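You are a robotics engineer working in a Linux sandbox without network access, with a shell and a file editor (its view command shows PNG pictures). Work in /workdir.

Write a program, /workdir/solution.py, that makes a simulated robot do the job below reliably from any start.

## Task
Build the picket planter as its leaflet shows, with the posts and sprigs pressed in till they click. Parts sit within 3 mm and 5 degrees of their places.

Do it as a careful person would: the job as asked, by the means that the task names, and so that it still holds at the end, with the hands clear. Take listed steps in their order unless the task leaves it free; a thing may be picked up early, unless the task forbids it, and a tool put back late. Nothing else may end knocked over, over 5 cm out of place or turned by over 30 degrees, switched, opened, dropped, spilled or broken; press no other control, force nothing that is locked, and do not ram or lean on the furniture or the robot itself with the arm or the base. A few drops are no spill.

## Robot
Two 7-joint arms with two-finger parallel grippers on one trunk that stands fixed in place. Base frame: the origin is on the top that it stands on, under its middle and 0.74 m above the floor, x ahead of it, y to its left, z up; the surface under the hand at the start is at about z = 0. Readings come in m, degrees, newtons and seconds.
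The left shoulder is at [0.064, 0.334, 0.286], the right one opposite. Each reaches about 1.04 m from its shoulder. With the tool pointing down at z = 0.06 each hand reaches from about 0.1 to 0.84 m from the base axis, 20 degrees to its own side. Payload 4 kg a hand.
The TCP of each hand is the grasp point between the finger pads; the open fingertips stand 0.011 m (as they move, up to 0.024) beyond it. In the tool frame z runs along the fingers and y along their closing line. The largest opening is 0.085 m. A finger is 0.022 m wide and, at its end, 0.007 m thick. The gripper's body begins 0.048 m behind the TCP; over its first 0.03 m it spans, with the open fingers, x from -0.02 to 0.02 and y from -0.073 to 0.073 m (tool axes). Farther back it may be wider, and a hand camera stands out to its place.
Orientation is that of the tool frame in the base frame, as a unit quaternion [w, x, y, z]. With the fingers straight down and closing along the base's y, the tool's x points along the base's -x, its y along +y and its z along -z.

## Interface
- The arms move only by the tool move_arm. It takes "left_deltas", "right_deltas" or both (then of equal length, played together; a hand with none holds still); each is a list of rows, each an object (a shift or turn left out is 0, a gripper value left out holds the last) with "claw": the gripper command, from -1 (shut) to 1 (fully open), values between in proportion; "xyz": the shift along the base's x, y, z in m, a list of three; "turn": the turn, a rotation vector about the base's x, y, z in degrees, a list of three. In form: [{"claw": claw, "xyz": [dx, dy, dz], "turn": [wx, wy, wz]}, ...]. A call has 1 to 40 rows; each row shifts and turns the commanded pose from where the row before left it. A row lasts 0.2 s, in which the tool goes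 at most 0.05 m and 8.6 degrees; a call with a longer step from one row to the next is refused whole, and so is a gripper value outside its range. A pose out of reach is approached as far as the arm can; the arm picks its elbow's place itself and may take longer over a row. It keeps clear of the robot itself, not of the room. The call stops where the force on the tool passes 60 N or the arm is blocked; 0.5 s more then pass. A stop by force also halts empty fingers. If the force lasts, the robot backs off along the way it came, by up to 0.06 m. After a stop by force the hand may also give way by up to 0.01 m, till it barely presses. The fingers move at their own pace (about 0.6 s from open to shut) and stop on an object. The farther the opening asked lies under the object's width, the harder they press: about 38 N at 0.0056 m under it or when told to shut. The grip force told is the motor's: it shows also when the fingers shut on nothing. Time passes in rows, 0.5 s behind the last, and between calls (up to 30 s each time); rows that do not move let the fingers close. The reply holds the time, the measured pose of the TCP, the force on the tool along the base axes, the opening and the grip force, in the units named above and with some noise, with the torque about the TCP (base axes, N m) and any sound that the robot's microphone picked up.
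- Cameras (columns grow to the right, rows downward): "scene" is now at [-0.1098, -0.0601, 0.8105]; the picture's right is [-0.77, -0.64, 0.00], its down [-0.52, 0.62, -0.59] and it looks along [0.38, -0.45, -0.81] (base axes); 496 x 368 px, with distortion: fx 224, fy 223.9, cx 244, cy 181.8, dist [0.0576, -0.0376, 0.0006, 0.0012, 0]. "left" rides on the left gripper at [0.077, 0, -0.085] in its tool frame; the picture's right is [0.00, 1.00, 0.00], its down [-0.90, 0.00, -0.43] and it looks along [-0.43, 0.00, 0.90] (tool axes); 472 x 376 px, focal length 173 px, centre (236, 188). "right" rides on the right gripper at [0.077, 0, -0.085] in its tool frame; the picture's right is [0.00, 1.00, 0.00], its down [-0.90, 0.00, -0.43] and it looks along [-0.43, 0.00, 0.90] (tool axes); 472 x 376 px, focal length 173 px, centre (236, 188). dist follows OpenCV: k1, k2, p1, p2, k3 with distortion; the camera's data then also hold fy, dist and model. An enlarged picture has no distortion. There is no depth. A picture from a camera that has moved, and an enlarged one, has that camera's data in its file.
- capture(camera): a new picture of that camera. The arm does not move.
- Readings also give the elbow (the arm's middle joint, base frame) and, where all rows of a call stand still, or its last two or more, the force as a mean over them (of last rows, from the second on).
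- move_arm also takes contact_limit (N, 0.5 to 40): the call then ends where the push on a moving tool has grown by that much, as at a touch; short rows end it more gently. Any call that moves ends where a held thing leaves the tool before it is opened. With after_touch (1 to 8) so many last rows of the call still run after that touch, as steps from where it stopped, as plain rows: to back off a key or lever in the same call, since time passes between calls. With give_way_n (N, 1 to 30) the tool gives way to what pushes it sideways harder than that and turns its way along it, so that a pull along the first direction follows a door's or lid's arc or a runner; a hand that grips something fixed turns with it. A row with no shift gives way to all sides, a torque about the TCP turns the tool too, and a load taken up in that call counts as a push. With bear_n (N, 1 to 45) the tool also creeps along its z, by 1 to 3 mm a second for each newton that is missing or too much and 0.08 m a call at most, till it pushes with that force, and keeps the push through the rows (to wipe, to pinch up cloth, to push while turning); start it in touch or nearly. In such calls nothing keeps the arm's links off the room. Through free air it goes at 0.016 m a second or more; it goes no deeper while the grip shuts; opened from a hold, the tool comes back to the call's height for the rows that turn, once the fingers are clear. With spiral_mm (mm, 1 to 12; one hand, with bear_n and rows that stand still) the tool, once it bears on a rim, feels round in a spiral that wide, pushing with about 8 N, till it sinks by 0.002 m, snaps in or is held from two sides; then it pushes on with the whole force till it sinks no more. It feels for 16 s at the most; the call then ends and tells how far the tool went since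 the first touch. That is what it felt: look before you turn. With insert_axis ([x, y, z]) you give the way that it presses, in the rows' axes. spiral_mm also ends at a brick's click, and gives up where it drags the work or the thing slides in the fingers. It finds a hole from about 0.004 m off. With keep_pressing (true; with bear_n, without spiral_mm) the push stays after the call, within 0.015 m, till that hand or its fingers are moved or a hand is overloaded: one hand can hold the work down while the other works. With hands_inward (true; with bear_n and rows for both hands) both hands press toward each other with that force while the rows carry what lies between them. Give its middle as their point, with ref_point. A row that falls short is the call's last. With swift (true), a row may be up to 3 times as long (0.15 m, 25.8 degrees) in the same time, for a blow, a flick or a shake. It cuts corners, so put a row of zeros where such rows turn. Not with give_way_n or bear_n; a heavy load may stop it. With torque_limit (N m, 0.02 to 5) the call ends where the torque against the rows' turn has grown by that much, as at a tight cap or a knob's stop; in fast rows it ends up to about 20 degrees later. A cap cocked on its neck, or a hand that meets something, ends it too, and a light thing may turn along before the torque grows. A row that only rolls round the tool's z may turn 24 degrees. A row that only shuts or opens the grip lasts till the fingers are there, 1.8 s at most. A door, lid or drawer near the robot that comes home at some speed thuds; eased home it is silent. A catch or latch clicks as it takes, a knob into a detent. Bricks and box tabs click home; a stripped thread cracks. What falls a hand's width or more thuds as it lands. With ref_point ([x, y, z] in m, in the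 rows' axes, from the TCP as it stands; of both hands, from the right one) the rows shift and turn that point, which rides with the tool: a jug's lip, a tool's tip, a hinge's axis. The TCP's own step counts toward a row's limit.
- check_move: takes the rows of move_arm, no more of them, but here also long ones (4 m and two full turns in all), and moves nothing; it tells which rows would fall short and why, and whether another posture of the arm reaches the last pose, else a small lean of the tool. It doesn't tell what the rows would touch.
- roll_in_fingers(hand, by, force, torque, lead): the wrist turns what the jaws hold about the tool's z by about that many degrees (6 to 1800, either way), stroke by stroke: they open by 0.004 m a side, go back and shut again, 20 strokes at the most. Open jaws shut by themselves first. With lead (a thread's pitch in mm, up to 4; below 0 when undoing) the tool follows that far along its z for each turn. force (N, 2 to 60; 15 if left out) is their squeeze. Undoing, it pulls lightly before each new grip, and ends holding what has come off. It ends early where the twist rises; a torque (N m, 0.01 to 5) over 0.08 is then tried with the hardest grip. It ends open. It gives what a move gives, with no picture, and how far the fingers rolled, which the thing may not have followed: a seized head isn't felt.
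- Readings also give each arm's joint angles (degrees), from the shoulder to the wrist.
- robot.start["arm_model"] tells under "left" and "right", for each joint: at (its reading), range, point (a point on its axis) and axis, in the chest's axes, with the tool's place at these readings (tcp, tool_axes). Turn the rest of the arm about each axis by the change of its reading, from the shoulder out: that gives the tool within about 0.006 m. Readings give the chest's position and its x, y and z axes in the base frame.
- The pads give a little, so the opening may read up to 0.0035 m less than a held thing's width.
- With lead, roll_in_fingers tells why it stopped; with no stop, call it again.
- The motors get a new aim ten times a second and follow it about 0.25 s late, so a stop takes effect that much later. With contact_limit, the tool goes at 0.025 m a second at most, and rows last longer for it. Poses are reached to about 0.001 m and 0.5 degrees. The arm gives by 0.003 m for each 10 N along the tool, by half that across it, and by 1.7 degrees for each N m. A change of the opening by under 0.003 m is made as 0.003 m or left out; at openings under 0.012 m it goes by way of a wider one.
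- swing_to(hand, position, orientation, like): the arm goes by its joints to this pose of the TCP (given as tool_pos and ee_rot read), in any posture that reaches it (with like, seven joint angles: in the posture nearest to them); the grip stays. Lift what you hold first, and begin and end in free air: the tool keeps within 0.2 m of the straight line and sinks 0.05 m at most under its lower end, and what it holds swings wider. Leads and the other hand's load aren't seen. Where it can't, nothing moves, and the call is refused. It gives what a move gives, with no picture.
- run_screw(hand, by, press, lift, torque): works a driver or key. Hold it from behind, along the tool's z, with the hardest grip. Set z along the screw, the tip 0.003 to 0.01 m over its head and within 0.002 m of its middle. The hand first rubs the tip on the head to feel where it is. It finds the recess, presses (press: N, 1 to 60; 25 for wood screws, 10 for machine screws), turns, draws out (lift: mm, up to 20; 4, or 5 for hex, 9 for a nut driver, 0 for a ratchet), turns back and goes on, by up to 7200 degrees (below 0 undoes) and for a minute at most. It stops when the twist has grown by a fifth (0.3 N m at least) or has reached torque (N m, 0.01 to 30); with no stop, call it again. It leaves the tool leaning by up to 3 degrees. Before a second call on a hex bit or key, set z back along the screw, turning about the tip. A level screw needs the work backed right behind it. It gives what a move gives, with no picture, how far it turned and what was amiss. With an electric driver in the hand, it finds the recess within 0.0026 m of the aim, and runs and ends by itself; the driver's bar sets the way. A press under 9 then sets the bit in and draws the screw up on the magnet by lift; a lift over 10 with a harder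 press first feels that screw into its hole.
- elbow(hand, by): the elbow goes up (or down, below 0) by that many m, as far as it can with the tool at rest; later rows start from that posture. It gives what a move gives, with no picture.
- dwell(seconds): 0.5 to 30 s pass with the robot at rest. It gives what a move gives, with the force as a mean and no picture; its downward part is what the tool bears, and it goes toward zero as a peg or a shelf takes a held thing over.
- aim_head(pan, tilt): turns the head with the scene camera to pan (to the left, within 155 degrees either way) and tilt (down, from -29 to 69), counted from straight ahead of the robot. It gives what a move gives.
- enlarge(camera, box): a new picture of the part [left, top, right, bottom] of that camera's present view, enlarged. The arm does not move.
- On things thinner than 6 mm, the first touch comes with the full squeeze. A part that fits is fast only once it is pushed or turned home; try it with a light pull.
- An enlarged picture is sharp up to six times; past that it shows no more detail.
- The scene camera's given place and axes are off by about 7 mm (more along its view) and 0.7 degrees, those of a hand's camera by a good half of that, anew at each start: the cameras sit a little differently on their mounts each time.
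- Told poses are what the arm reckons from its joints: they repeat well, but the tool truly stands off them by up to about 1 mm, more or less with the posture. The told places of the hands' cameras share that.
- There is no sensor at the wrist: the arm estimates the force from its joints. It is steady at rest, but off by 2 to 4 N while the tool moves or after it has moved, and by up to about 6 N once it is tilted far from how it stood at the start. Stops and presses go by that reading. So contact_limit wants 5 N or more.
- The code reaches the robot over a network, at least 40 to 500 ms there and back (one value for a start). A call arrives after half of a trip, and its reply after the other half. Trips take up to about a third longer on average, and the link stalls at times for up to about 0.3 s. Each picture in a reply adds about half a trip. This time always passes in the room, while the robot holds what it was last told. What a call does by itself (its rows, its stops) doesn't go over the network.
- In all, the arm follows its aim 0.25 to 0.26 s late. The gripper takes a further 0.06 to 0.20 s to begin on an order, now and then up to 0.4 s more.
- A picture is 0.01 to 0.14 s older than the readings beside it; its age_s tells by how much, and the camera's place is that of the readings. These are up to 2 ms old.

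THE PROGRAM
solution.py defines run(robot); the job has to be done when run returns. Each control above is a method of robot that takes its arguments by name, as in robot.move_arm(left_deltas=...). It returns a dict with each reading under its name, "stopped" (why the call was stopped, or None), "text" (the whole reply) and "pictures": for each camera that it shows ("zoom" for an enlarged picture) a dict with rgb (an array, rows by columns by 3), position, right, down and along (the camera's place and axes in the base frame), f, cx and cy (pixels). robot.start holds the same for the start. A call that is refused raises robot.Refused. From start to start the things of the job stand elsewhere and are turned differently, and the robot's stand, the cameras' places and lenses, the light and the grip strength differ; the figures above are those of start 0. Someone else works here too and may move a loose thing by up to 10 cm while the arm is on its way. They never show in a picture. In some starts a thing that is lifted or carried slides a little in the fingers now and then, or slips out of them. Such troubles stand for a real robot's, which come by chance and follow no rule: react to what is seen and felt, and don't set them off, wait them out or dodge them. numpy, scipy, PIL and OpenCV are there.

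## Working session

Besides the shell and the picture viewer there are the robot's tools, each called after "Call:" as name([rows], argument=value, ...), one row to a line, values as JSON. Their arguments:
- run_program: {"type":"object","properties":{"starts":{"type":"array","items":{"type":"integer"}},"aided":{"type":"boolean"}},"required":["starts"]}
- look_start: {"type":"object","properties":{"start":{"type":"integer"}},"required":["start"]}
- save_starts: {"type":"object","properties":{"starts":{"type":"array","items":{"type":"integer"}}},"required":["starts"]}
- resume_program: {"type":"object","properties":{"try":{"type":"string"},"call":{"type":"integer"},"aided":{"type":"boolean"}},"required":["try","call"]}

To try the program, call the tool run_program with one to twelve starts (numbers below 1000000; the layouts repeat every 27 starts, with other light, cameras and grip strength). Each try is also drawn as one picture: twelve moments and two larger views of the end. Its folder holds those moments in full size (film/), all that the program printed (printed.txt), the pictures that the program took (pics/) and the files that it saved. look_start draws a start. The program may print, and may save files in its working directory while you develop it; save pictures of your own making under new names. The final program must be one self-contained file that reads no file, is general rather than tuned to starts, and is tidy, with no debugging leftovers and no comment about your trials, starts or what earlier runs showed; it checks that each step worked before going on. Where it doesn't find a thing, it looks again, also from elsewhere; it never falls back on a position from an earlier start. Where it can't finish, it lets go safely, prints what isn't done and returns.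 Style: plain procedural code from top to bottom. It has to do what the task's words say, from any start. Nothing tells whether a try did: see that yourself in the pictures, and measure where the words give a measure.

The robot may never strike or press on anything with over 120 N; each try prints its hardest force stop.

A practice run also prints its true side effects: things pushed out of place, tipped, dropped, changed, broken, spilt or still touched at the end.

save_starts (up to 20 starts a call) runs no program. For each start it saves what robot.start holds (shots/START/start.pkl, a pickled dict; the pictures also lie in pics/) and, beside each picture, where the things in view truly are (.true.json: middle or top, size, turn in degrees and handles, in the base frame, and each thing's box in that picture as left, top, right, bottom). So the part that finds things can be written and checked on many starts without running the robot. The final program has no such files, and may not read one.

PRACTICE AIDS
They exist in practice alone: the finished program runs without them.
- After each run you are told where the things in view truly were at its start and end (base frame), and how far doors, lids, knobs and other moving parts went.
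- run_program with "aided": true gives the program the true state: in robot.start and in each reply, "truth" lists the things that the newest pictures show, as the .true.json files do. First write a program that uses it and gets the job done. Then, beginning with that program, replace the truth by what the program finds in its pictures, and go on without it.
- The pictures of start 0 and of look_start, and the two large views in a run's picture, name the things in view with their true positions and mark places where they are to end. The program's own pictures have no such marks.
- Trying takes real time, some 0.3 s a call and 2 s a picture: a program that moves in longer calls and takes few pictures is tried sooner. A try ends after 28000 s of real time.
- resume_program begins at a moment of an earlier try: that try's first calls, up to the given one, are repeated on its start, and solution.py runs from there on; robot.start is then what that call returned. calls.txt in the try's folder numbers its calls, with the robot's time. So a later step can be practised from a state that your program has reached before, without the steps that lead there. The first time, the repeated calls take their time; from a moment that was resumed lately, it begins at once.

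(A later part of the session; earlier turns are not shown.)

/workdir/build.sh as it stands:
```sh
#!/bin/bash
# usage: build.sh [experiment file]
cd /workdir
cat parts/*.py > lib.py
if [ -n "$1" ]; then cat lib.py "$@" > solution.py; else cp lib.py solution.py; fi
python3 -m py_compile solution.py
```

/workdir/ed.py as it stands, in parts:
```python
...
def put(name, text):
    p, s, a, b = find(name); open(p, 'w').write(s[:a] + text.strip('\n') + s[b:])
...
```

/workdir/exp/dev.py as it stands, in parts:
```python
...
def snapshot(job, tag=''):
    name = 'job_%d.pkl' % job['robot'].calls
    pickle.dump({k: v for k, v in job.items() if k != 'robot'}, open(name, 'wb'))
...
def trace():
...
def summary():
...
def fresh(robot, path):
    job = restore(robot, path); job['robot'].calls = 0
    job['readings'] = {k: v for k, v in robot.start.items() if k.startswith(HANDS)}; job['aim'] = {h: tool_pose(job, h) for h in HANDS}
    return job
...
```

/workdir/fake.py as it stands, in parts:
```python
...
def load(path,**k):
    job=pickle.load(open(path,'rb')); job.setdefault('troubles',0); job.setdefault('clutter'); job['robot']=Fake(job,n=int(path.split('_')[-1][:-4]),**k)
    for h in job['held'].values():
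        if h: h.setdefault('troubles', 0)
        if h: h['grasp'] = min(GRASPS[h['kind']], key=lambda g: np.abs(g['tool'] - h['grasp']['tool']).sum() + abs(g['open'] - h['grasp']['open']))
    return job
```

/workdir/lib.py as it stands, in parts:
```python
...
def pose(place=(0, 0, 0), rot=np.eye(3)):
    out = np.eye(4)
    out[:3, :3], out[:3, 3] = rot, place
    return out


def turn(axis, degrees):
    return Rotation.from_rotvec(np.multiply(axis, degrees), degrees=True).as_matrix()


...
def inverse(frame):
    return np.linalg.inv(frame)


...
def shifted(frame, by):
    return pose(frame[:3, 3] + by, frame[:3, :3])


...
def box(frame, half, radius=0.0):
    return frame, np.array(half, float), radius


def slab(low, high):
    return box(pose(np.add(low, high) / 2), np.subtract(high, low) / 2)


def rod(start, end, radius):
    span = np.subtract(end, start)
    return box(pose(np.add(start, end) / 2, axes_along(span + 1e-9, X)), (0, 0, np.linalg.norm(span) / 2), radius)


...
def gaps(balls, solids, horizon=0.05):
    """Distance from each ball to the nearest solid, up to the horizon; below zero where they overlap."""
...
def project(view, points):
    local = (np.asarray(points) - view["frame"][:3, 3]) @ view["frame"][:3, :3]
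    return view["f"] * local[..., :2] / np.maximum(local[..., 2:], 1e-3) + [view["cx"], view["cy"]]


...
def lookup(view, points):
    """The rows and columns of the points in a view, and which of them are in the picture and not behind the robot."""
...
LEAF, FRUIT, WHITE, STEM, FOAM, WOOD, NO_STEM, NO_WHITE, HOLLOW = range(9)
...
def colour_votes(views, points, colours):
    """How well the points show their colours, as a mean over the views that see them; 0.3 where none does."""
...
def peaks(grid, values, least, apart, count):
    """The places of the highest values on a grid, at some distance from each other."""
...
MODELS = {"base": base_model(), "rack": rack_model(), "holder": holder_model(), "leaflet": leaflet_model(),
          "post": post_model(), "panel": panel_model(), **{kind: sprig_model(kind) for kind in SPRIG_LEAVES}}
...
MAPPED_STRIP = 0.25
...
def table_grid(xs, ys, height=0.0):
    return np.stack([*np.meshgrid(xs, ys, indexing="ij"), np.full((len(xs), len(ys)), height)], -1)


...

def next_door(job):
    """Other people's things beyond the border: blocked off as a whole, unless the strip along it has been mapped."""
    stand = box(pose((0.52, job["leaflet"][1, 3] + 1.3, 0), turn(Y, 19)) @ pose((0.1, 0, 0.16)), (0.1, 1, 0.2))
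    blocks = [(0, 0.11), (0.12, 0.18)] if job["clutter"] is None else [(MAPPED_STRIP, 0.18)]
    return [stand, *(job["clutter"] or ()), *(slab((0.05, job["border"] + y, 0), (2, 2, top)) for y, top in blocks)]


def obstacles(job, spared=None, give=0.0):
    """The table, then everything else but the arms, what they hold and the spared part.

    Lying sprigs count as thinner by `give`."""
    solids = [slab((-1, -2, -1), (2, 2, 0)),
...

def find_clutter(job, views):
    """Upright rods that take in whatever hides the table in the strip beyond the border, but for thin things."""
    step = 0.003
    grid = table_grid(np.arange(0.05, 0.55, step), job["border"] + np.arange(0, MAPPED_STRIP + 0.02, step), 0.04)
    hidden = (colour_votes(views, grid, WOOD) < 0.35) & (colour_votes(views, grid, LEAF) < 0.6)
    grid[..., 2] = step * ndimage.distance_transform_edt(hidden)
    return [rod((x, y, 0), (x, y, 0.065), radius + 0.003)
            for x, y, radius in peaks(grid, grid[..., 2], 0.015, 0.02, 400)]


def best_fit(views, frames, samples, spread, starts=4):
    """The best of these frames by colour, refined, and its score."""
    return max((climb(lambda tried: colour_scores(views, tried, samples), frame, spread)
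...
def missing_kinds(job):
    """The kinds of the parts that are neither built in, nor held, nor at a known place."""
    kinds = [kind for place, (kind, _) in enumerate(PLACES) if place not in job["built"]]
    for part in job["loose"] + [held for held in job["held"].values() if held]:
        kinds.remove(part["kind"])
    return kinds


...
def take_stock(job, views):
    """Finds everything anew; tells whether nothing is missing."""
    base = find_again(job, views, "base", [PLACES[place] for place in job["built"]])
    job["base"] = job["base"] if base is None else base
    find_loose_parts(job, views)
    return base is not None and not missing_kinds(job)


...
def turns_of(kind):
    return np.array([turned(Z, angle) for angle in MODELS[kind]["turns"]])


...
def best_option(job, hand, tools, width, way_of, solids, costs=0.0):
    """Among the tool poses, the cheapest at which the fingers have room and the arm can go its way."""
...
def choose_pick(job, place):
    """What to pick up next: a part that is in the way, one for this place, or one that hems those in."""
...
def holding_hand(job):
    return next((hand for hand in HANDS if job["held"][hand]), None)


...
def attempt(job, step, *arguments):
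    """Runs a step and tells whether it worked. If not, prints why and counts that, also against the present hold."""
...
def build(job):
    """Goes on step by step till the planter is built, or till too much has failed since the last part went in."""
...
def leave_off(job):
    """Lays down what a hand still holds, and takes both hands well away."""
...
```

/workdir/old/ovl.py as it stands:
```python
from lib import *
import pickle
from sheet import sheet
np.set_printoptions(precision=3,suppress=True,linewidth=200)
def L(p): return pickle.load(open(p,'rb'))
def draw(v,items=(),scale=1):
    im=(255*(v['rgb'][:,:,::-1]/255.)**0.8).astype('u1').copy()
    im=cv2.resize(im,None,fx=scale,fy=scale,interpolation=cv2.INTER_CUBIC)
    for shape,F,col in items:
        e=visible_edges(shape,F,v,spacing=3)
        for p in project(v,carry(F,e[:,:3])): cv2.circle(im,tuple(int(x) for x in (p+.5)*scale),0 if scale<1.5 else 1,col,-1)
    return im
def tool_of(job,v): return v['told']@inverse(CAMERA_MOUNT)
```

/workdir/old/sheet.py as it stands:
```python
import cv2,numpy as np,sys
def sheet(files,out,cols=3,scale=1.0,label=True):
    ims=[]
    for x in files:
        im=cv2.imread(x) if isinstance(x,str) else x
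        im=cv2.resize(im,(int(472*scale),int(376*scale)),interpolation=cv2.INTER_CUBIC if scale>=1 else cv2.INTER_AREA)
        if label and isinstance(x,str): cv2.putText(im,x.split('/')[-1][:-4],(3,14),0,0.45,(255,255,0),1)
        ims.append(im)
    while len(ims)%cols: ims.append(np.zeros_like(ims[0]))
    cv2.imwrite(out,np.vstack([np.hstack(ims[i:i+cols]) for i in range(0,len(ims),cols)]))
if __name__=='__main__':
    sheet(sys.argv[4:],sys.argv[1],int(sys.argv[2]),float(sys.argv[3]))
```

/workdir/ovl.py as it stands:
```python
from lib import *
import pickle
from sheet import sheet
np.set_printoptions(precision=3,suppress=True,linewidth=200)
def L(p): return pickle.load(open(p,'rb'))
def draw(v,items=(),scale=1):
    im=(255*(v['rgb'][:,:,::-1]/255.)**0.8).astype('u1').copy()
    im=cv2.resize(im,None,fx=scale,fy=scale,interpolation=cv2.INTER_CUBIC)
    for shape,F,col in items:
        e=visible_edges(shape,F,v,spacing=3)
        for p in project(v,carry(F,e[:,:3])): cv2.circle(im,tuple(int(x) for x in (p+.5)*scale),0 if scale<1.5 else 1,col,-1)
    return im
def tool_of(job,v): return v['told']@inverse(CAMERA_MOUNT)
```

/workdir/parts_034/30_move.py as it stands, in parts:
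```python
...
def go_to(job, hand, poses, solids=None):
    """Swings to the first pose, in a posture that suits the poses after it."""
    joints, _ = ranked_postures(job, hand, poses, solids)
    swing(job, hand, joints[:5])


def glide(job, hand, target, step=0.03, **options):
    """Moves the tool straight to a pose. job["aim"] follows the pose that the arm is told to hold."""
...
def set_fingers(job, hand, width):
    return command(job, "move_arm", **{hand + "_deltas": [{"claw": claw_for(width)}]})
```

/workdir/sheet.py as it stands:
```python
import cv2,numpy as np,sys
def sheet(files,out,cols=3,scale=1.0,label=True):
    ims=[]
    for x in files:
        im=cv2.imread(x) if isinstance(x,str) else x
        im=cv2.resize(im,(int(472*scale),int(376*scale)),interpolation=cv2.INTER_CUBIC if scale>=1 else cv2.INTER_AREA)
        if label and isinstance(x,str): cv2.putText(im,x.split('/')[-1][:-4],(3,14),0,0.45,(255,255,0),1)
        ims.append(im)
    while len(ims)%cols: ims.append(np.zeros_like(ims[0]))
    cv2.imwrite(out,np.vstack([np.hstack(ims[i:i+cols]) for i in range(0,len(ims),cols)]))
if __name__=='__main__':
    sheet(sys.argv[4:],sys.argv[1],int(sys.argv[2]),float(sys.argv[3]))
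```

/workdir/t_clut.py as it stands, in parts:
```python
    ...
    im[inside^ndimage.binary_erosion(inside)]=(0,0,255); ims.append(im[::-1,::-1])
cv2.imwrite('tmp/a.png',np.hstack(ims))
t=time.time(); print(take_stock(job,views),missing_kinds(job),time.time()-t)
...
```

```bash
cd /workdir && cat parts/30_move.py && cat > exp/e44.py <<'EOF'

def run(robot):
    trace()
    x, y, z, yaw = eval(open('/workdir/tmp/spot.txt').read())
    job = fresh(robot, '/workdir/runs/034_start40/job_637.pkl')
    hand = holding_hand(job); held = job['held'][hand]
    frame = pose((x, y, z), turn(Z, yaw) @ turn(X, 70)) @ pose(-MODELS['short']['middle'])
    tools = frame @ turns_of('short') @ inverse(held['grip'])
    option = best_option(job, hand, tools, 0.03, lambda tool: [shifted(tool, 0.05 * Z), tool], obstacles(job), 2.5 * tools[:, 2, 1] ** 2 + tools[:, 2, 0] * -1)
    go_to(job, hand, option['way']); glide(job, hand, option['tool'])
    set_fingers(job, hand, 0.06); glide(job, hand, shifted(option['tool'], 0.1 * Z)); set_fingers(job, hand, 0)
    try:
        attempt(job, recover); build(job); leave_off(job)
    finally: snapshot(job); summary()
EOF
echo "0.32,0.27,0.15,180" > tmp/spot.txt; ./build.sh exp/dev.py exp/e44.py
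```

```text
# ---------------------------------------------------------------- moving

def command(job, control, **arguments):
    """Calls one of the robot's controls and keeps its readings."""
    reply = getattr(job["robot"], control)(**arguments)
    job["readings"].update({key: value for key, value in reply.items() if key.startswith(HANDS)})
    job["clicked"] |= "snap" in str(reply.get("heard"))
    if "left the tool" in str(reply.get("stopped")) and holding_hand(job):
        command(job, "dwell", seconds=1.5)
        raise Trouble("the part has left the fingers")
    return reply


def tool_pose(job, hand):
    w, x, y, z = job["readings"][hand + "_ee_rot"]
    return pose(job["readings"][hand + "_tool_pos"], Rotation.from_quat([x, y, z, w]).as_matrix())


def joint_angles(job, hand):
    return np.array(job["readings"][hand + "_joint angles"], float)


def opening(job, hand):
    return job["readings"][hand + "_opening"]


def force(job, hand):
    return np.array(job["readings"][hand + "_contact_force"])


def carried_balls(job, hand):
    """The fingers and what they hold, roughly, in the tool frame."""
    balls = rough_finger_balls(opening(job, hand))
    held = job["held"][hand]
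    return balls if held is None else np.vstack([balls, place_balls(held["grip"], MODELS[held["kind"]]["balls"])])


def other_arm(job, hand):
    other = OTHER[hand]
    return arm_solids(job["arms"][other], joint_angles(job, other), carried_balls(job, other))


def columns(job):
    return [solid for arm in job["arms"].values() for solid in column(arm)]


def crowds_other_arm(job, hand, tools, width, least=0.015):
    """Whether the hand, at these poses, is so near the other arm's shoulder that the robot won't swing that arm."""
    return gaps(place_balls(tools, hand_balls(width)), column(job["arms"][OTHER[hand]])).min(-1) < least


def variety(job, count):
    """Chance costs that grow with each trouble, so that a step that failed is tried in another way."""
    return job["rng"].uniform(0, min(0.35 * job["troubles"], 1.2), count)


def swing_once(job, hand, joints):
    target = forward(job["arms"][hand], joints[None])[0][0]
    x, y, z, w = Rotation.from_matrix(target[:3, :3]).as_quat().tolist()
    reply = command(job, "swing_to", hand=hand, position=target[:3, 3].tolist(), orientation=[w, x, y, z],
                    like=joints.tolist())
    job["aim"][hand] = tool_pose(job, hand) if reply["stopped"] else target
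    if reply["stopped"]:
        raise Trouble(f"the {hand} arm was stopped on its way: {reply['stopped']}")


def is_plain_swing(arm, start, end):
    """Whether the robot takes this joint move as it is: the tool keeps near its line, and nothing sinks much."""
    tools, points, _ = forward(arm, np.linspace(start, end, 11))
    places, heights = tools[:, :3, 3], points[:, [3, 5], 2]
    first, last = places[0, 2], places[-1, 2]
    stray = np.linalg.norm(places - np.linspace(places[0], places[-1], 11), axis=1).max()
    sink = np.minimum(heights[0] - max(first - last, 0), last + 0.15) - heights
    return stray < 0.12 and places[:, 2].min() > min(first, last) - 0.03 and sink.max() < 0.04


def swing_straight(job, hand, goal):
    """A straight joint move, in as many pieces as the robot needs; tells whether the arm kept to it."""
    arm, line = job["arms"][hand], np.linspace(joint_angles(job, hand), goal, 25)[1:]
    longest = len(line)
    while len(line):
        start = joint_angles(job, hand)
        count = next((k for k in range(min(longest, len(line)), 1, -1) if is_plain_swing(arm, start, line[k - 1])), 1)
        try:
            swing_once(job, hand, line[count - 1])
        except job["robot"].Refused:
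            if count == 1 or np.abs(line[count - 1] - start).max() < 10:
                return False
            longest = count // 2
            continue
        if np.abs(joint_angles(job, hand) - line[count - 1]).max() > 20:
            return False
        line = line[count:]
    return True


def swing(job, hand, goals):
    """Takes the arm, on a clear way, to the first of these postures that it can get to."""
    crowding = [side for side in HANDS if crowds_other_arm(job, side, tool_pose(job, side), opening(job, side))]
    if crowding == [OTHER[hand]]:
        park(job, OTHER[hand])
    arm, solids = job["arms"][hand], obstacles(job) + other_arm(job, hand)
    wall_room = arm["points"][3, 1] - ELBOW_RADIUS - (job["edge"] - WALL_GAP)
    for detour, margin in ((0, 0.025), (0, 0.015), (15, 0.02), (30, 0.015), (45, 0.01)):
        for goal in goals:
            start, balls = joint_angles(job, hand), carried_balls(job, hand)
            stops = [start, goal]
            if detour:
                stops.insert(1, roomy_posture(arm, (start + goal) / 2, detour, balls, solids, job["rng"]))
            ways = [find_way(arm, a, b, balls, solids, job["rng"], min(margin, wall_room - 0.005))
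                    for a, b in zip(stops, stops[1:])]
            if None not in ways and all(swing_straight(job, hand, corner) for corner in itertools.chain(*ways)):
                return
    raise Trouble(f"the {hand} arm found no clear way")


def ranked_postures(job, hand, poses, solids=None):
    """Postures for going through the poses, the best and nearest first."""
    if solids is None:
        solids = obstacles(job) + other_arm(job, hand)
    joints, merit = rate_postures(job["arms"][hand], poses, solids)
    order = np.argsort(np.abs(joints - joint_angles(job, hand)).sum(1) / 1500 - merit)
    return joints[order], merit[order]


def go_to(job, hand, poses, solids=None):
    """Swings to the first pose, in a posture that suits the poses after it."""
    joints, _ = ranked_postures(job, hand, poses, solids)
    swing(job, hand, joints[:5])


def glide(job, hand, target, step=0.03, **options):
    """Moves the tool straight to a pose. job["aim"] follows the pose that the arm is told to hold."""
    start = job["aim"][hand]
    shift, spin = target[:3, 3] - start[:3, 3], rotation_between(start[:3, :3], target[:3, :3])
    count = min(40, len(tool_line(start, target, step, 6)))
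    row = {"xyz": (shift / count).tolist(), "turn": (spin / count).tolist()}
    reply = command(job, "move_arm", **{hand + "_deltas": [row] * count}, **options)
    tool = tool_pose(job, hand)
    if reply["stopped"]:
        share = np.clip((tool[:3, 3] - start[:3, 3]) @ shift / max(shift @ shift, 1e-9), 0, 1)
        target = pose(start[:3, 3] + share * shift, turn(spin, share) @ start[:3, :3])
    short_by = np.linalg.norm(tool[:3, 3] - target[:3, 3]) - 0.0004 * np.linalg.norm(force(job, hand))
    job["aim"][hand] = tool if short_by > 0.004 else target
    return reply


def travel(job, hand, target, step=0.03, **options):
    """Glides through free air, and checks that the tool got there."""
    reply = glide(job, hand, target, step, **options)
    if reply["stopped"] or job["aim"][hand] is not target:
        raise Trouble(f"the {hand} hand did not get through: {reply['stopped'] or 'out of reach'}")


def creep(job, hand, target):
    """A short move, reckoned from where the tool is measured to be; it makes up for the joints' friction."""
    job["aim"][hand] = tool_pose(job, hand)
    travel(job, hand, target)


def claw_for(width):
    return float(np.clip(2 * width / FULL_OPENING - 1, -1, 1))


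def set_fingers(job, hand, width):
    return command(job, "move_arm", **{hand + "_deltas": [{"claw": claw_for(width)}]})
```

Call:
resume_program(try="034_start40", call=635, aided=true)

```text
start 40: the program crashed; ended at 1610 s after 0 calls; force stops 0; side effects: pp sprig4 is still touched; picture: runs/039_start40/film.png
truly, at the start (base frame, m): planter base middle [0.172, -0.068, 0.026], turned -89.0 degrees; fence panel middle [0.3, 0.129, 0.053], turned -88.0 degrees; fence panel middle [0.35, 0.13, 0.053], turned -88.0 degrees; fence panel middle [0.4, 0.131, 0.053], turned -88.0 degrees; fence panel middle [0.45, 0.133, 0.053], turned -88.0 degrees; corner post middle [0.244, 0.19, 0.058], turned -88.0 degrees; corner post middle [0.245, 0.148, 0.058], turned -88.0 degrees; corner post middle [0.246, 0.106, 0.058], turned -88.0 degrees; corner post middle [0.247, 0.064, 0.058], turned -88.0 degrees; tall mandarin sprig middle [0.332, -0.07, 0.024], turned 119.0 degrees; blossom sprig middle [0.107, -0.181, 0.017], turned 107.0 degrees; blossom sprig middle [0.23, -0.413, 0.018], turned -91.0 degrees; short mandarin sprig middle [0.364, -0.362, 0.025], turned 109.0 degrees; short mandarin sprig middle [0.372, -0.161, 0.027], turned 118.0 degrees; short mandarin sprig middle [0.502, -0.107, 0.025], turned 117.0 degrees; short mandarin sprig middle [0.47, -0.372, 0.025], turned 119.0 degrees
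truly, at the end (base frame, m): planter base middle [0.173, -0.068, 0.026], turned -88.0 degrees; fence panel middle [0.171, 0.004, 0.068], turned 2.0 degrees; fence panel middle [0.245, -0.066, 0.068], turned -88.0 degrees; fence panel middle [0.175, -0.14, 0.068], turned -178.0 degrees; fence panel middle [0.101, -0.07, 0.068], turned -88.0 degrees; corner post middle [0.102, -0.142, 0.057], turned -179.0 degrees; corner post middle [0.099, 0.002, 0.057], turned 1.0 degrees; corner post middle [0.243, 0.006, 0.057], turned -179.0 degrees; corner post middle [0.246, -0.138, 0.057], turned 91.0 degrees; tall mandarin sprig middle [0.173, -0.068, 0.129], turned 6.0 degrees; blossom sprig middle [0.171, -0.014, 0.113], turned -17.0 degrees; blossom sprig middle [0.174, -0.122, 0.113], turned 40.0 degrees; short mandarin sprig middle [0.126, -0.096, 0.11], turned -171.0 degrees; short mandarin sprig middle [0.235, -0.038, 0.208], turned 72.0 degrees; short mandarin sprig middle [0.125, -0.042, 0.11], turned 111.0 degrees; short mandarin sprig middle [0.22, -0.094, 0.11], turned 103.0 degrees
Traceback (most recent call last):
  File "solution.py", line 2727, in run
    go_to(job, hand, option['way']); glide(job, hand, option['tool'])
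                     ~~~~~~^^^^^^^
TypeError: 'NoneType' object is not subscriptable
```

```bash
cd /workdir && cat > exp/e44.py <<'EOF'

def run(robot):
    trace()
    x, y, z, yaws, tilt = eval(open('/workdir/tmp/spot.txt').read())
    job = fresh(robot, '/workdir/runs/034_start40/job_637.pkl')
    hand = holding_hand(job); held = job['held'][hand]
    frames = np.array([pose((x, y, z), turn(Z, yaw) @ turn(Y, tilt)) @ pose(-MODELS['short']['middle']) for yaw in yaws])
    tools = (frames[:, None] @ turns_of('short') @ inverse(held['grip'])).reshape(-1, 4, 4)
    option = best_option(job, hand, tools, 0.03, lambda tool: [shifted(tool, 0.1 * Z), tool], obstacles(dict(job, clutter=[])), 2.5 * tools[:, 2, 1] ** 2 + tools[:, 2, 0] * -1)
    go_to(job, hand, option['way'], obstacles(dict(job, clutter=[]))); glide(job, hand, option['tool'])
    set_fingers(job, hand, 0.06); glide(job, hand, shifted(option['tool'], 0.1 * Z)); set_fingers(job, hand, 0)
    try:
        attempt(job, recover); build(job); leave_off(job)
    finally: snapshot(job); summary()
EOF
echo "0.32,0.255,0.125,range(-120,-59,15),50" > tmp/spot.txt; ./build.sh exp/dev.py exp/e44.py; python3 - <<'EOF'
from fake import *
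job=load('runs/034_start40/job_637.pkl'); print(job['held']['left'] and job['held']['left']['kind'], job['built'])
x, y, z, yaws, tilt = eval(open('/workdir/tmp/spot.txt').read())
hand='left'; held=job['held'][hand]
frames = np.array([pose((x, y, z), turn(Z, yaw) @ turn(Y, tilt)) @ pose(-MODELS['short']['middle']) for yaw in yaws])
tools = (frames[:, None] @ turns_of('short') @ inverse(held['grip'])).reshape(-1, 4, 4)
option = best_option(job, hand, tools, 0.03, lambda tool: [shifted(tool, 0.1 * Z), tool], obstacles(dict(job, clutter=[])), 2.5 * tools[:, 2, 1] ** 2 + tools[:, 2, 0] * -1)
print(option and option['tool'])
EOF
```

```text
short [0, 1, 2, 3, 4, 5, 6, 7, 8, 9, 10, 11, 12, 13]
[[-0.27227029  0.95092372 -0.1470135   0.33132889]
 [ 0.74132141  0.3047068   0.59799358  0.21513227]
 [ 0.6134423   0.05383163 -0.78790272  0.16304017]
 [ 0.          0.          0.          1.        ]]
```

Call:
resume_program(try="034_start40", call=635, aided=true)

```text
start 40: the program ran to its end; ended at 1912 s after 92 calls; force stops 0; side effects: none; picture: runs/040_start40/film.png
truly, at the start (base frame, m): planter base middle [0.172, -0.068, 0.026], turned -89.0 degrees; fence panel middle [0.3, 0.129, 0.053], turned -88.0 degrees; fence panel middle [0.35, 0.13, 0.053], turned -88.0 degrees; fence panel middle [0.4, 0.131, 0.053], turned -88.0 degrees; fence panel middle [0.45, 0.133, 0.053], turned -88.0 degrees; corner post middle [0.244, 0.19, 0.058], turned -88.0 degrees; corner post middle [0.245, 0.148, 0.058], turned -88.0 degrees; corner post middle [0.246, 0.106, 0.058], turned -88.0 degrees; corner post middle [0.247, 0.064, 0.058], turned -88.0 degrees; tall mandarin sprig middle [0.332, -0.07, 0.024], turned 119.0 degrees; blossom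 sprig middle [0.107, -0.181, 0.017], turned 107.0 degrees; blossom sprig middle [0.23, -0.413, 0.018], turned -91.0 degrees; short mandarin sprig middle [0.364, -0.362, 0.025], turned 109.0 degrees; short mandarin sprig middle [0.372, -0.161, 0.027], turned 118.0 degrees; short mandarin sprig middle [0.502, -0.107, 0.025], turned 117.0 degrees; short mandarin sprig middle [0.47, -0.372, 0.025], turned 119.0 degrees
truly, at the end (base frame, m): planter base middle [0.173, -0.068, 0.026], turned -89.0 degrees; fence panel middle [0.171, 0.004, 0.068], turned 2.0 degrees; fence panel middle [0.245, -0.066, 0.068], turned -88.0 degrees; fence panel middle [0.175, -0.14, 0.068], turned -179.0 degrees; fence panel middle [0.101, -0.07, 0.068], turned -88.0 degrees; corner post middle [0.102, -0.142, 0.057], turned -179.0 degrees; corner post middle [0.099, 0.002, 0.057], turned 1.0 degrees; corner post middle [0.243, 0.006, 0.057], turned -179.0 degrees; corner post middle [0.246, -0.138, 0.057], turned 91.0 degrees; tall mandarin sprig middle [0.173, -0.068, 0.129], turned 6.0 degrees; blossom sprig middle [0.171, -0.014, 0.113], turned -17.0 degrees; blossom sprig middle [0.174, -0.122, 0.113], turned 40.0 degrees; short mandarin sprig middle [0.126, -0.096, 0.11], turned -171.0 degrees; short mandarin sprig middle [0.219, -0.04, 0.11], turned 32.0 degrees; short mandarin sprig middle [0.125, -0.042, 0.11], turned 111.0 degrees; short mandarin sprig middle [0.22, -0.094, 0.11], turned 103.0 degrees
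gf 0 F [0.9, -4.6, 1.5] M [0.77, 0.16, 0.63]
STOCK #20 t=1649 real=78 base [173.2 -67.4   0. ] [91.5  0.   0. ] rack [351.6 131.2   0. ] [1.7 0.  0. ] holder [ 315.2 -259.5    0. ] [0. 0. 0.] edge -0.433 missing ['short']
STOCK #34 t=1703 real=181 base [173.  -67.4   0. ] [91.4  0.   0. ] rack [351.7 131.2   0. ] [1.7 0.  0. ] holder [ 314.8 -259.5    0. ] [-0.1  0.   0. ] edge -0.433 missing ['short']
STOCK #54 t=1763 real=300 base [173.  -67.4   0. ] [91.4  0.   0. ] rack [351.7 131.    0. ] [1.6 0.  0. ] holder [ 314.8 -259.5    0. ] [-0.1  0.   0. ] edge -0.433 missing []
      short [323.7 356.7  23.5] [-35.3  88.4  51.7]
PICK #54 t=1763 real=304 short Lt-48/45 cost 1.5 give 0.000 [323.7 356.7  23.5] [-35.3  88.4  51.7]
  refit #56 short [323.3 356.1  26.1] [-10.5  88.7  76. ] 0.63 err [ 1.1 -1.2  1.5] tilt 89/90
  refit #59 short [322.8 355.5  28.5] [ 46.   88.3 132.3] 0.58 err [ 0.9 -1.8  1.9] tilt 89/91
  one view 0.53
SET #64 t=1818 real=362 14 Lt-48/45
  grip #71 [ 2.6  0.8 -1.7] [-0.  -1.8  0.4] True share 0.54 op 0.0219 err [1.4 0.5 0.8] tilt 2/2
  aim [174.8 -68.    0. ] [91.4  0.   0. ] to go [-16.  -12.2 -98. ] [ 1.3 -1.1 -0. ]
  grip #75 [ 1.  -1.7  1. ] [ 0.  -0.5 -0.6] True share 0.59 op 0.0292 err [0.3 0.3 1.4] tilt 1/1
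  aim [173. -68.   0.] [91.5  0.   0. ] to go [ -2.3   0.1 -30.9] [-0.1 -0.7  0. ]
   creep [0.2 0.4 0.4] [-0.    0.23 -0.04]
   creep [-0.  -0.3  0.1] [-0.    0.23 -0.04]
   #78 move_arm t=1890 stopped=stopped in row 18 (left hand): touch 
   #82 move_arm t=1894 stopped=- snap
TIMES robot {'swing_to': 192, 'move_arm': 111, 'enlarge': 14} own {'rate_postures': 5, 'find_way': 1, 'outlooks': 5, 'make_view': 2, 'close_up': 16, 'climb': 4, 'find_edges': 1, 'fit_shape': 180, 'take_stock': 148, 'fit_part': 5, 'recover': 286, 'place_options': 3, 'choose_pick': 5, 'refit': 2, 'fit_share': 0, 'pick_up': 56, 'next_step': 225, 'fit_held': 1, 'sight_part': 48, 'creep': 30, 'set_in': 162}
TRUE base err [-0. -0.  0.] tilt 0/0 ['err [ 0.9 -0.1 -0. ] tilt 0/0', 'err [ 0.  -0.1 -0. ] tilt 0/0', 'err [ 0.1  0.  -0. ] tilt 0/0', 'err [ 0.9  0.1 -0. ] tilt 0/0', 'err [-0.   0.  -0.5] tilt 0/0', 'err [-0.1  0.  -0.5] tilt 0/0', 'err [-0.1 -0.1 -0.5] tilt 0/0', 'err [ 0.  -0.  -0.5] tilt 0/0', 'err [-0.  -0.   0.5] tilt 0/0', 'err [ 0.5 -0.   0.5] tilt 0/0', 'err [0.4 0.  0.5] tilt 0/0', 'err [ 0.5 -0.3  0.5] tilt 0/0', 'err [ 0.9 -0.3  0.5] tilt 0/0', 'err [0.4 0.3 0.5] tilt 0/0', 'err [-0.   0.2  0.5] tilt 0/0']
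END built 15 calls 92 t 1912
```

```bash
cd /workdir && echo "0.37,0.33,0.15,range(-180,180,20),50" > tmp/spot.txt
```

```text
(no output)
```

Call:
resume_program(try="034_start40", call=635, aided=true)

```text
start 40: the program ran to its end; ended at 1936 s after 92 calls; force stops 0; side effects: none; picture: runs/041_start40/film.png
truly, at the start (base frame, m): planter base middle [0.172, -0.068, 0.026], turned -89.0 degrees; fence panel middle [0.3, 0.129, 0.053], turned -88.0 degrees; fence panel middle [0.35, 0.13, 0.053], turned -88.0 degrees; fence panel middle [0.4, 0.131, 0.053], turned -88.0 degrees; fence panel middle [0.45, 0.133, 0.053], turned -88.0 degrees; corner post middle [0.244, 0.19, 0.058], turned -88.0 degrees; corner post middle [0.245, 0.148, 0.058], turned -88.0 degrees; corner post middle [0.246, 0.106, 0.058], turned -88.0 degrees; corner post middle [0.247, 0.064, 0.058], turned -88.0 degrees; tall mandarin sprig middle [0.332, -0.07, 0.024], turned 119.0 degrees; blossom sprig middle [0.107, -0.181, 0.017], turned 107.0 degrees; blossom sprig middle [0.23, -0.413, 0.018], turned -91.0 degrees; short mandarin sprig middle [0.364, -0.362, 0.025], turned 109.0 degrees; short mandarin sprig middle [0.372, -0.161, 0.027], turned 118.0 degrees; short mandarin sprig middle [0.502, -0.107, 0.025], turned 117.0 degrees; short mandarin sprig middle [0.47, -0.372, 0.025], turned 119.0 degrees
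truly, at the end (base frame, m): planter base middle [0.173, -0.068, 0.026], turned -89.0 degrees; fence panel middle [0.171, 0.004, 0.068], turned 1.0 degrees; fence panel middle [0.245, -0.066, 0.068], turned -88.0 degrees; fence panel middle [0.175, -0.14, 0.068], turned -179.0 degrees; fence panel middle [0.101, -0.07, 0.068], turned -88.0 degrees; corner post middle [0.102, -0.142, 0.057], turned -179.0 degrees; corner post middle [0.099, 0.002, 0.057], turned 1.0 degrees; corner post middle [0.243, 0.006, 0.057], turned -179.0 degrees; corner post middle [0.246, -0.138, 0.057], turned 91.0 degrees; tall mandarin sprig middle [0.173, -0.068, 0.129], turned 6.0 degrees; blossom sprig middle [0.171, -0.014, 0.113], turned -17.0 degrees; blossom sprig middle [0.174, -0.122, 0.113], turned 40.0 degrees; short mandarin sprig middle [0.127, -0.096, 0.11], turned -171.0 degrees; short mandarin sprig middle [0.219, -0.04, 0.11], turned 82.0 degrees; short mandarin sprig middle [0.125, -0.042, 0.11], turned 111.0 degrees; short mandarin sprig middle [0.22, -0.094, 0.11], turned 103.0 degrees
 -0.16, -0.32] right [0.3222, -0.329, 0.6652] op 0.0227 gf 0 F [1.0, -4.6, 1.6] M [0.76, 0.18, 0.63]
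STOCK #20 t=1655 real=95 base [173.  -67.4   0. ] [91.5  0.   0. ] rack [351.5 131.2   0. ] [1.7 0.  0. ] holder [ 315.  -259.4    0. ] [-0.  0.  0.] edge -0.433 missing ['short']
STOCK #34 t=1709 real=191 base [173.  -67.3   0. ] [91.4  0.   0. ] rack [351.7 131.2   0. ] [1.7 0.  0. ] holder [ 314.8 -259.6    0. ] [-0.1  0.   0. ] edge -0.433 missing ['short']
STOCK #53 t=1767 real=299 base [173.  -67.3   0. ] [91.4  0.   0. ] rack [351.8 131.1   0. ] [1.6 0.  0. ] holder [ 314.8 -259.6    0. ] [-0.1  0.   0. ] edge -0.433 missing []
      short [312.2 274.4  28.1] [30.  55.1 -6. ]
PICK #53 t=1767 real=305 short Lt-36/45 cost 0.7 give 0.000 [312.2 274.4  28.1] [30.  55.1 -6. ]
  refit #55 short [312.4 272.2  28.9] [29.7 56.3 -8. ] 0.86 err [ 1.8  2.2 -0.5] tilt 55/57
  refit #58 short [312.7 272.7  29.5] [29.8 55.7 -6.9] 0.64 err [2.5 1.4 1. ] tilt 55/56
  one view 0.65
SET #63 t=1832 real=367 14 Lt-36/45
  grip #69 [ 0.4 -0.2 -0.5] [ 0. -1. -0.] True share 0.57 op 0.0227 err [-0.  -0.2  3.2] tilt 1/1
  aim [172.9 -67.8   0. ] [91.7  0.   0. ] to go [-18.1 -11.1 -99.6] [ 0.6 -0.7 -0. ]
  grip #73 [-1.4  0.3 -1.1] [0.  0.  0.1] True share 0.67 op 0.0308 err [ 2.  -0.   1.7] tilt 0/0
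  aim [174.4 -67.7   0. ] [91.4  0.   0. ] to go [  0.5  -0.6 -29.2] [ 0. -0. -0.]
   creep [ 0.4  0.5 -0. ] [-0.1   0.12 -0.11]
   creep [-1.   0.9  0.4] [-0.06  0.13 -0.01]
   #76 move_arm t=1902 stopped=stopped in row 18 (left hand): touch snap
TIMES robot {'swing_to': 225, 'move_arm': 83, 'enlarge': 14} own {'rate_postures': 7, 'find_way': 2, 'outlooks': 5, 'make_view': 2, 'close_up': 15, 'climb': 4, 'find_edges': 1, 'fit_shape': 154, 'take_stock': 131, 'fit_part': 6, 'recover': 269, 'place_options': 3, 'choose_pick': 6, 'refit': 2, 'fit_share': 0, 'pick_up': 60, 'next_step': 200, 'fit_held': 1, 'sight_part': 38, 'creep': 16, 'set_in': 132}
TRUE base err [ 1.4  0.3 -0. ] tilt 0/0 ['err [ 2.1  0.1 -0. ] tilt 0/0', 'err [ 1.7  0.  -0. ] tilt 0/0', 'err [ 1.7  0.6 -0. ] tilt 0/0', 'err [ 2.2  0.6 -0. ] tilt 0/0', 'err [ 1.5  0.6 -0.5] tilt 0/0', 'err [ 1.2  0.3 -0.5] tilt 0/0', 'err [ 1.4  0.1 -0.5] tilt 0/0', 'err [ 1.7  0.3 -0.5] tilt 0/0', 'err [1.4 0.3 0.5] tilt 0/0', 'err [2.1 0.3 0.5] tilt 0/0', 'err [1.7 0.3 0.5] tilt 0/0', 'err [2.  0.2 0.5] tilt 0/0', 'err [1.3 0.2 0.5] tilt 0/0', 'err [1.8 0.5 0.5] tilt 0/0', 'err [1.5 0.4 0.5] tilt 0/0']
END built 15 calls 92 t 1936
```

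```bash
cd /workdir && ls runs | tail -4 && echo "0.49,0.31,0.14,range(-180,180,20),50" > tmp/spot.txt && ./build.sh exp/dev.py exp/e44.py && tail -16 solution.py | head -5
```

```text
038_start40
039_start40
040_start40
041_start40
        s = pickle.load(open(p, 'rb'))
        if np.allclose(s['pictures']['scene']['along'], robot.start['pictures']['scene']['along'], atol=0.004) and np.allclose(s['right_tool_pos'], robot.start['right_tool_pos'], atol=0.002): return int(p.split('/')[-2])

def run(robot):
    trace()
```

Call:
resume_program(try="034_start40", call=635, aided=true)

```text
start 40: the program ran to its end; ended at 3327 s after 418 calls; force stops 0; side effects: none; picture: runs/042_start40/film.png
truly, at the start (base frame, m): planter base middle [0.172, -0.068, 0.026], turned -89.0 degrees; fence panel middle [0.3, 0.129, 0.053], turned -88.0 degrees; fence panel middle [0.35, 0.13, 0.053], turned -88.0 degrees; fence panel middle [0.4, 0.131, 0.053], turned -88.0 degrees; fence panel middle [0.45, 0.133, 0.053], turned -88.0 degrees; corner post middle [0.244, 0.19, 0.058], turned -88.0 degrees; corner post middle [0.245, 0.148, 0.058], turned -88.0 degrees; corner post middle [0.246, 0.106, 0.058], turned -88.0 degrees; corner post middle [0.247, 0.064, 0.058], turned -88.0 degrees; tall mandarin sprig middle [0.332, -0.07, 0.024], turned 119.0 degrees; blossom sprig middle [0.107, -0.181, 0.017], turned 107.0 degrees; blossom sprig middle [0.23, -0.413, 0.018], turned -91.0 degrees; short mandarin sprig middle [0.364, -0.362, 0.025], turned 109.0 degrees; short mandarin sprig middle [0.372, -0.161, 0.027], turned 118.0 degrees; short mandarin sprig middle [0.502, -0.107, 0.025], turned 117.0 degrees; short mandarin sprig middle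 [0.47, -0.372, 0.025], turned 119.0 degrees
truly, at the end (base frame, m): planter base middle [0.173, -0.068, 0.026], turned -88.0 degrees; fence panel middle [0.171, 0.004, 0.068], turned 2.0 degrees; fence panel middle [0.245, -0.066, 0.068], turned -88.0 degrees; fence panel middle [0.175, -0.14, 0.068], turned -178.0 degrees; fence panel middle [0.101, -0.07, 0.068], turned -88.0 degrees; corner post middle [0.102, -0.142, 0.057], turned -179.0 degrees; corner post middle [0.099, 0.002, 0.057], turned 1.0 degrees; corner post middle [0.243, 0.006, 0.057], turned -179.0 degrees; corner post middle [0.246, -0.138, 0.057], turned 91.0 degrees; tall mandarin sprig middle [0.173, -0.068, 0.129], turned 6.0 degrees; blossom sprig middle [0.171, -0.014, 0.113], turned -17.0 degrees; blossom sprig middle [0.174, -0.122, 0.113], turned 40.0 degrees; short mandarin sprig middle [0.126, -0.096, 0.11], turned -171.0 degrees; short mandarin sprig middle [0.596, 0.249, 0.025], turned 148.0 degrees; short mandarin sprig middle [0.125, -0.042, 0.11], turned 111.0 degrees; short mandarin sprig middle [0.22, -0.094, 0.11], turned 103.0 degrees
ck [351.8 130.9   0. ] [1.6 0.  0. ] holder [ 315.7 -260.2    0. ] [-0.1  0.   0. ] edge -0.433 missing ['short']
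Trouble: no short was found.
RECOVER #322 t=2911 real=2044 left [0.3733, 0.3453, 0.326] op 0.0000 gf 22 F [1.4, -0.8, 0.6] M [0.27, 0.24, 0.03] right [0.3224, -0.3283, 0.6646] op 0.0227 gf 0 F [0.6, -2.6, 0.8] M [0.56, -0.03, 0.44]
STOCK #337 t=2977 real=2142 base [172.7 -68.    0. ] [91.7  0.   0. ] rack [351.5 130.4   0. ] [1.6 0.  0. ] holder [ 315.6 -260.1    0. ] [-0.1  0.   0. ] edge -0.433 missing ['short']
STOCK #350 t=3032 real=2237 base [172.8 -67.9   0. ] [91.5  0.   0. ] rack [351.6 130.6   0. ] [1.6 0.  0. ] holder [ 315.2 -259.8    0. ] [-0.1  0.   0. ] edge -0.433 missing ['short']
STOCK #369 t=3104 real=2363 base [172.8 -67.9   0. ] [91.5  0.   0. ] rack [351.6 130.6   0. ] [1.6 0.  0. ] holder [ 315.2 -259.8    0. ] [-0.1  0.   0. ] edge -0.433 missing ['short']
Trouble: no short was found.
RECOVER #369 t=3104 real=2364 left [0.4205, 0.2496, 0.2812] op 0.0000 gf 22 F [1.0, -0.9, 0.0] M [0.41, 0.22, 0.03] right [0.3225, -0.329, 0.6648] op 0.0227 gf 0 F [1.0, -3.5, 0.3] M [0.59, 0.01, 0.5]
STOCK #383 t=3157 real=2461 base [173.1 -67.2   0. ] [91.4  0.   0. ] rack [351.7 131.7   0. ] [1.4 0.  0. ] holder [ 315.2 -259.4    0. ] [-0.1  0.   0. ] edge -0.433 missing ['short']
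STOCK #396 t=3213 real=2573 base [173.  -67.2   0. ] [91.5  0.   0. ] rack [351.8 131.2   0. ] [1.6 0.  0. ] holder [ 315.3 -259.6    0. ] [-0.  0.  0.] edge -0.433 missing ['short']
STOCK #413 t=3287 real=2716 base [173.  -67.2   0. ] [91.5  0.   0. ] rack [351.9 130.9   0. ] [1.6 0.  0. ] holder [ 315.3 -259.6    0. ] [-0.  0.  0.] edge -0.433 missing ['short']
Trouble: no short was found.
TIMES robot {'swing_to': 1539, 'move_arm': 6, 'enlarge': 96} own {'rate_postures': 11, 'find_way': 7, 'outlooks': 43, 'make_view': 10, 'close_up': 106, 'climb': 36, 'find_edges': 4, 'fit_shape': 901, 'take_stock': 1039, 'recover': 2684, 'place_options': 11, 'fit_part': 0}
TRUE base err [0.  0.8 0. ] tilt 0/0 ['err [ 0.8  0.7 -0. ] tilt 0/0', 'err [ 0.1  0.6 -0. ] tilt 0/0', 'err [ 0.2  0.9 -0. ] tilt 0/0', 'err [ 0.9  0.9 -0. ] tilt 0/0', 'err [ 0.   0.9 -0.5] tilt 0/0', 'err [-0.1  0.8 -0.5] tilt 0/0', 'err [-0.   0.6 -0.5] tilt 0/0', 'err [ 0.1  0.8 -0.5] tilt 0/0', 'err [0.  0.8 0.5] tilt 0/0', 'err [0.6 0.8 0.5] tilt 0/0', 'err [0.4 0.8 0.5] tilt 0/0', 'err [0.6 0.6 0.5] tilt 0/0', 'err [0.9 0.6 0.5] tilt 0/0', 'err [0.4 1.  0.5] tilt 0/0']
END built 14 calls 418 t 3327
```

```bash
cd /workdir && ls runs/042_start40/*.pkl | sed 's/.*\///' | sort -V | head -30 | tr '\n' ' ' && cat > t_a.py <<'EOF'
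from ovl import *
import glob
fs=sorted(glob.glob('runs/042_start40/v*.pkl'),key=lambda f:int(f.split('/v')[-1][:-4]))[:20]
views=[L(f) for f in fs]
p=np.array([0.596,0.249,0.025]); ims=[]
for f,v in zip(fs,views):
    if lookup(v,p[None])[2][0]:
        im=draw(v); c=project(v,p); cv2.circle(im,tuple(int(x) for x in c),30,(0,0,255),1); cv2.putText(im,f.split('/')[-1],(5,20),0,0.7,(255,0,0),2); ims.append(cv2.resize(im,(472,376)))
print(len(ims))
ims+= [0*ims[0]]*(-len(ims)%3)
cv2.imwrite('tmp/a.png',np.vstack([np.hstack(ims[k:k+3]) for k in range(0,min(len(ims),6),3)]))
EOF
python3 t_a.py
```

```text
job_6.pkl job_51.pkl job_83.pkl job_131.pkl job_178.pkl job_230.pkl job_276.pkl job_322.pkl job_369.pkl job_413.pkl job_415.pkl swings.pkl v11.pkl v13.pkl v15.pkl v17.pkl v19.pkl v21.pkl v23.pkl v25.pkl v27.pkl v29.pkl v31.pkl v33.pkl v37.pkl v39.pkl v41.pkl v43.pkl v45.pkl v47.pkl 4
```

View /workdir/tmp/a.png

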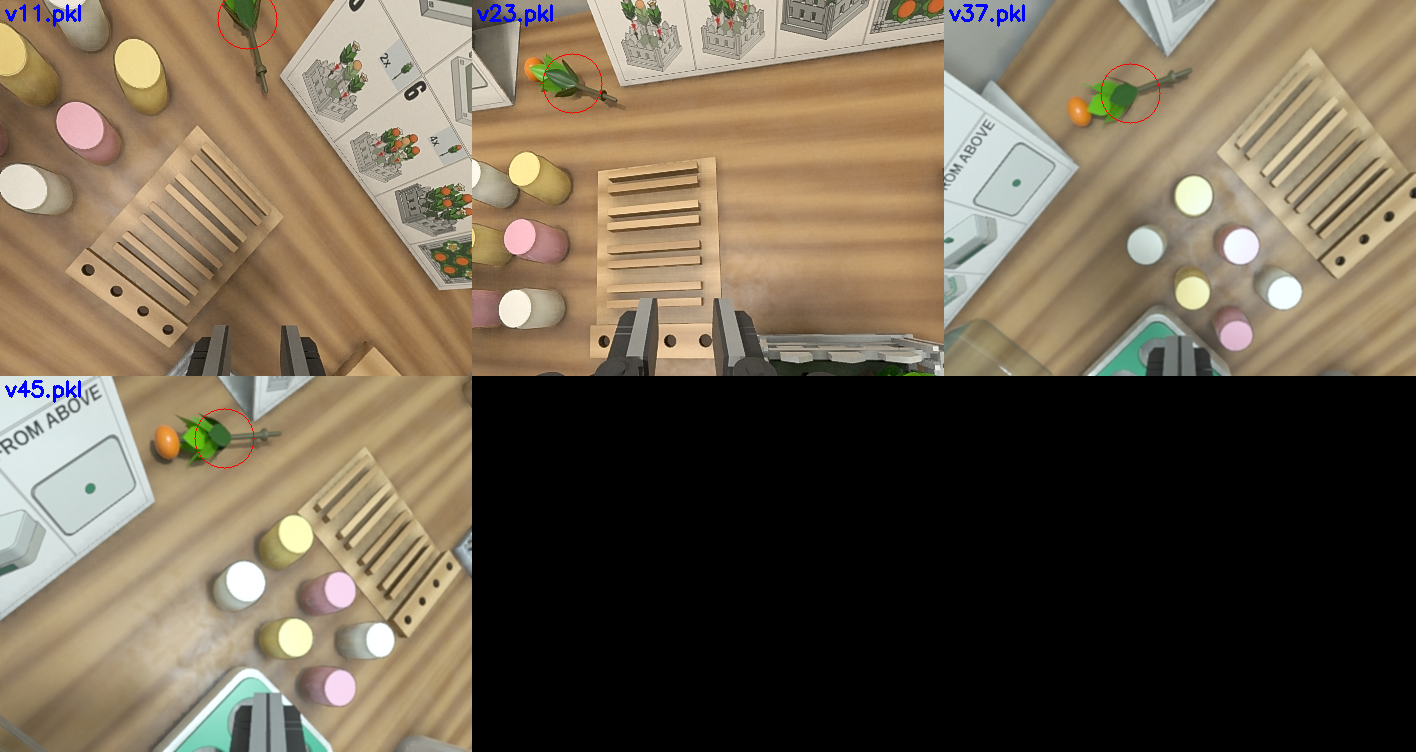

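```bash
cd /workdir && cat > e4.py <<'EOF'
from ed import *
put('find_clutter','''
def find_clutter(job, views):
    """Upright rods that take in whatever hides the table in the strip beyond the border, but for thin things.

    They are tall in line with the leaflet, where other leaflets stand."""
    step, stands = 0.003, job["leaflet"][0, 3] - 0.05
    grid = table_grid(np.arange(0.05, job["far"], step), job["border"] + np.arange(0, MAPPED_STRIP + 0.02, step), 0.04)
    hidden = (colour_votes(views, grid, WOOD) < 0.35) & (colour_votes(views, grid, LEAF) < 0.6)
    grid[..., 2] = step * ndimage.distance_transform_edt(hidden)
    return [rod((x, y, 0), (x, y, 0.33 if x > stands else 0.065), radius + 0.003)
            for x, y, radius in peaks(grid, grid[..., 2], 0.015, 0.02, 400)]
''')
put('next_door','''
def next_door(job):
    """Other people's things beyond the border: blocked off as a whole, but for the strip along it once it is mapped."""
    if job["clutter"] is None:
        start = job["leaflet"][1, 3] + 0.3
        solids = [slab((0.05, job["border"] + y, 0), (2, 2, top)) for y, top in ((0, 0.11), (0.12, 0.18))]
    else:
        start = job["border"] + MAPPED_STRIP
        solids = job["clutter"] + [slab((0.05, start, 0), (2, 2, 0.18))]
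    return solids + [box(pose((0.52, start + 1, 0), turn(Y, 19)) @ pose((0.1, 0, 0.16)), (0.1, 1, 0.2))]
''')
EOF
python3 e4.py && ./build.sh && grep -n -A12 '"leaflet"' parts/46_shapes.py | head -40; cat > t_clut.py <<'EOF'
from ovl import *
from fake import load
import time,glob
job=load('runs/042_start40/job_51.pkl')
fs=sorted(glob.glob('runs/042_start40/v*.pkl'),key=lambda f:int(f.split('/v')[-1][:-4]))[:20]
allv=[L(f) for f in fs]; views=allv[12:]
xs,ys=np.arange(0.0,0.8,0.002),job['border']+np.arange(-0.1,0.4,0.002)
job['clutter']=find_clutter(job,views); print(len(job['clutter']))
t=time.time(); print(take_stock(job,allv),missing_kinds(job),time.time()-t)
for p in job['loose']: print(p['kind'],p['frame'][:3,3],p['frame'][:3,2])
ims=[]
for z in (0.005,0.025,0.06,0.1,0.15,0.22):
    g=table_grid(xs,ys,z); im=np.dstack([(255*colour_votes(views,g,WOOD)).astype('u1')]*3)
    inside=gaps(np.concatenate([g,np.zeros(g.shape[:2]+(1,))],-1),obstacles(job))<0
    im[inside^ndimage.binary_erosion(inside)]=(0,0,255); ims.append(im[::-1,::-1])
cv2.imwrite('tmp/a.png',np.hstack(ims))
o=choose_pick(job,14); print(o['hand'],o['cost'],o['give'],o['tool'])
EOF
python3 t_clut.py
```

```text
175:MODELS = {"base": base_model(), "rack": rack_model(), "holder": holder_model(), "leaflet": leaflet_model(),
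176-          "post": post_model(), "panel": panel_model(), **{kind: sprig_model(kind) for kind in SPRIG_LEAVES}}
116
True [] 43.57355713844299
short [0.562 0.181 0.026] [ 0.461  0.887 -0.01 ]
left 1.8332482077538326 0 [[-0.39  -0.861  0.326  0.578]
 [-0.889  0.445  0.112  0.222]
 [-0.241 -0.246 -0.939  0.041]
 [ 0.     0.     0.     1.   ]]
```

View /workdir/tmp/a.png

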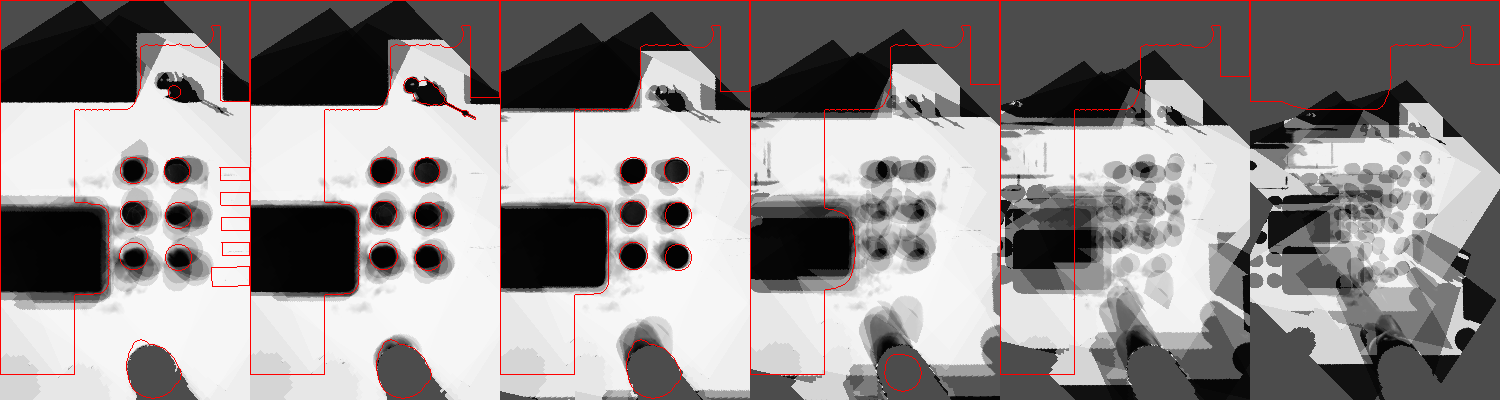

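```bash
cd /workdir && ./build.sh exp/dev.py exp/e44.py && cat tmp/spot.txt && cp -r parts parts_043
```

```text
0.49,0.31,0.14,range(-180,180,20),50
```

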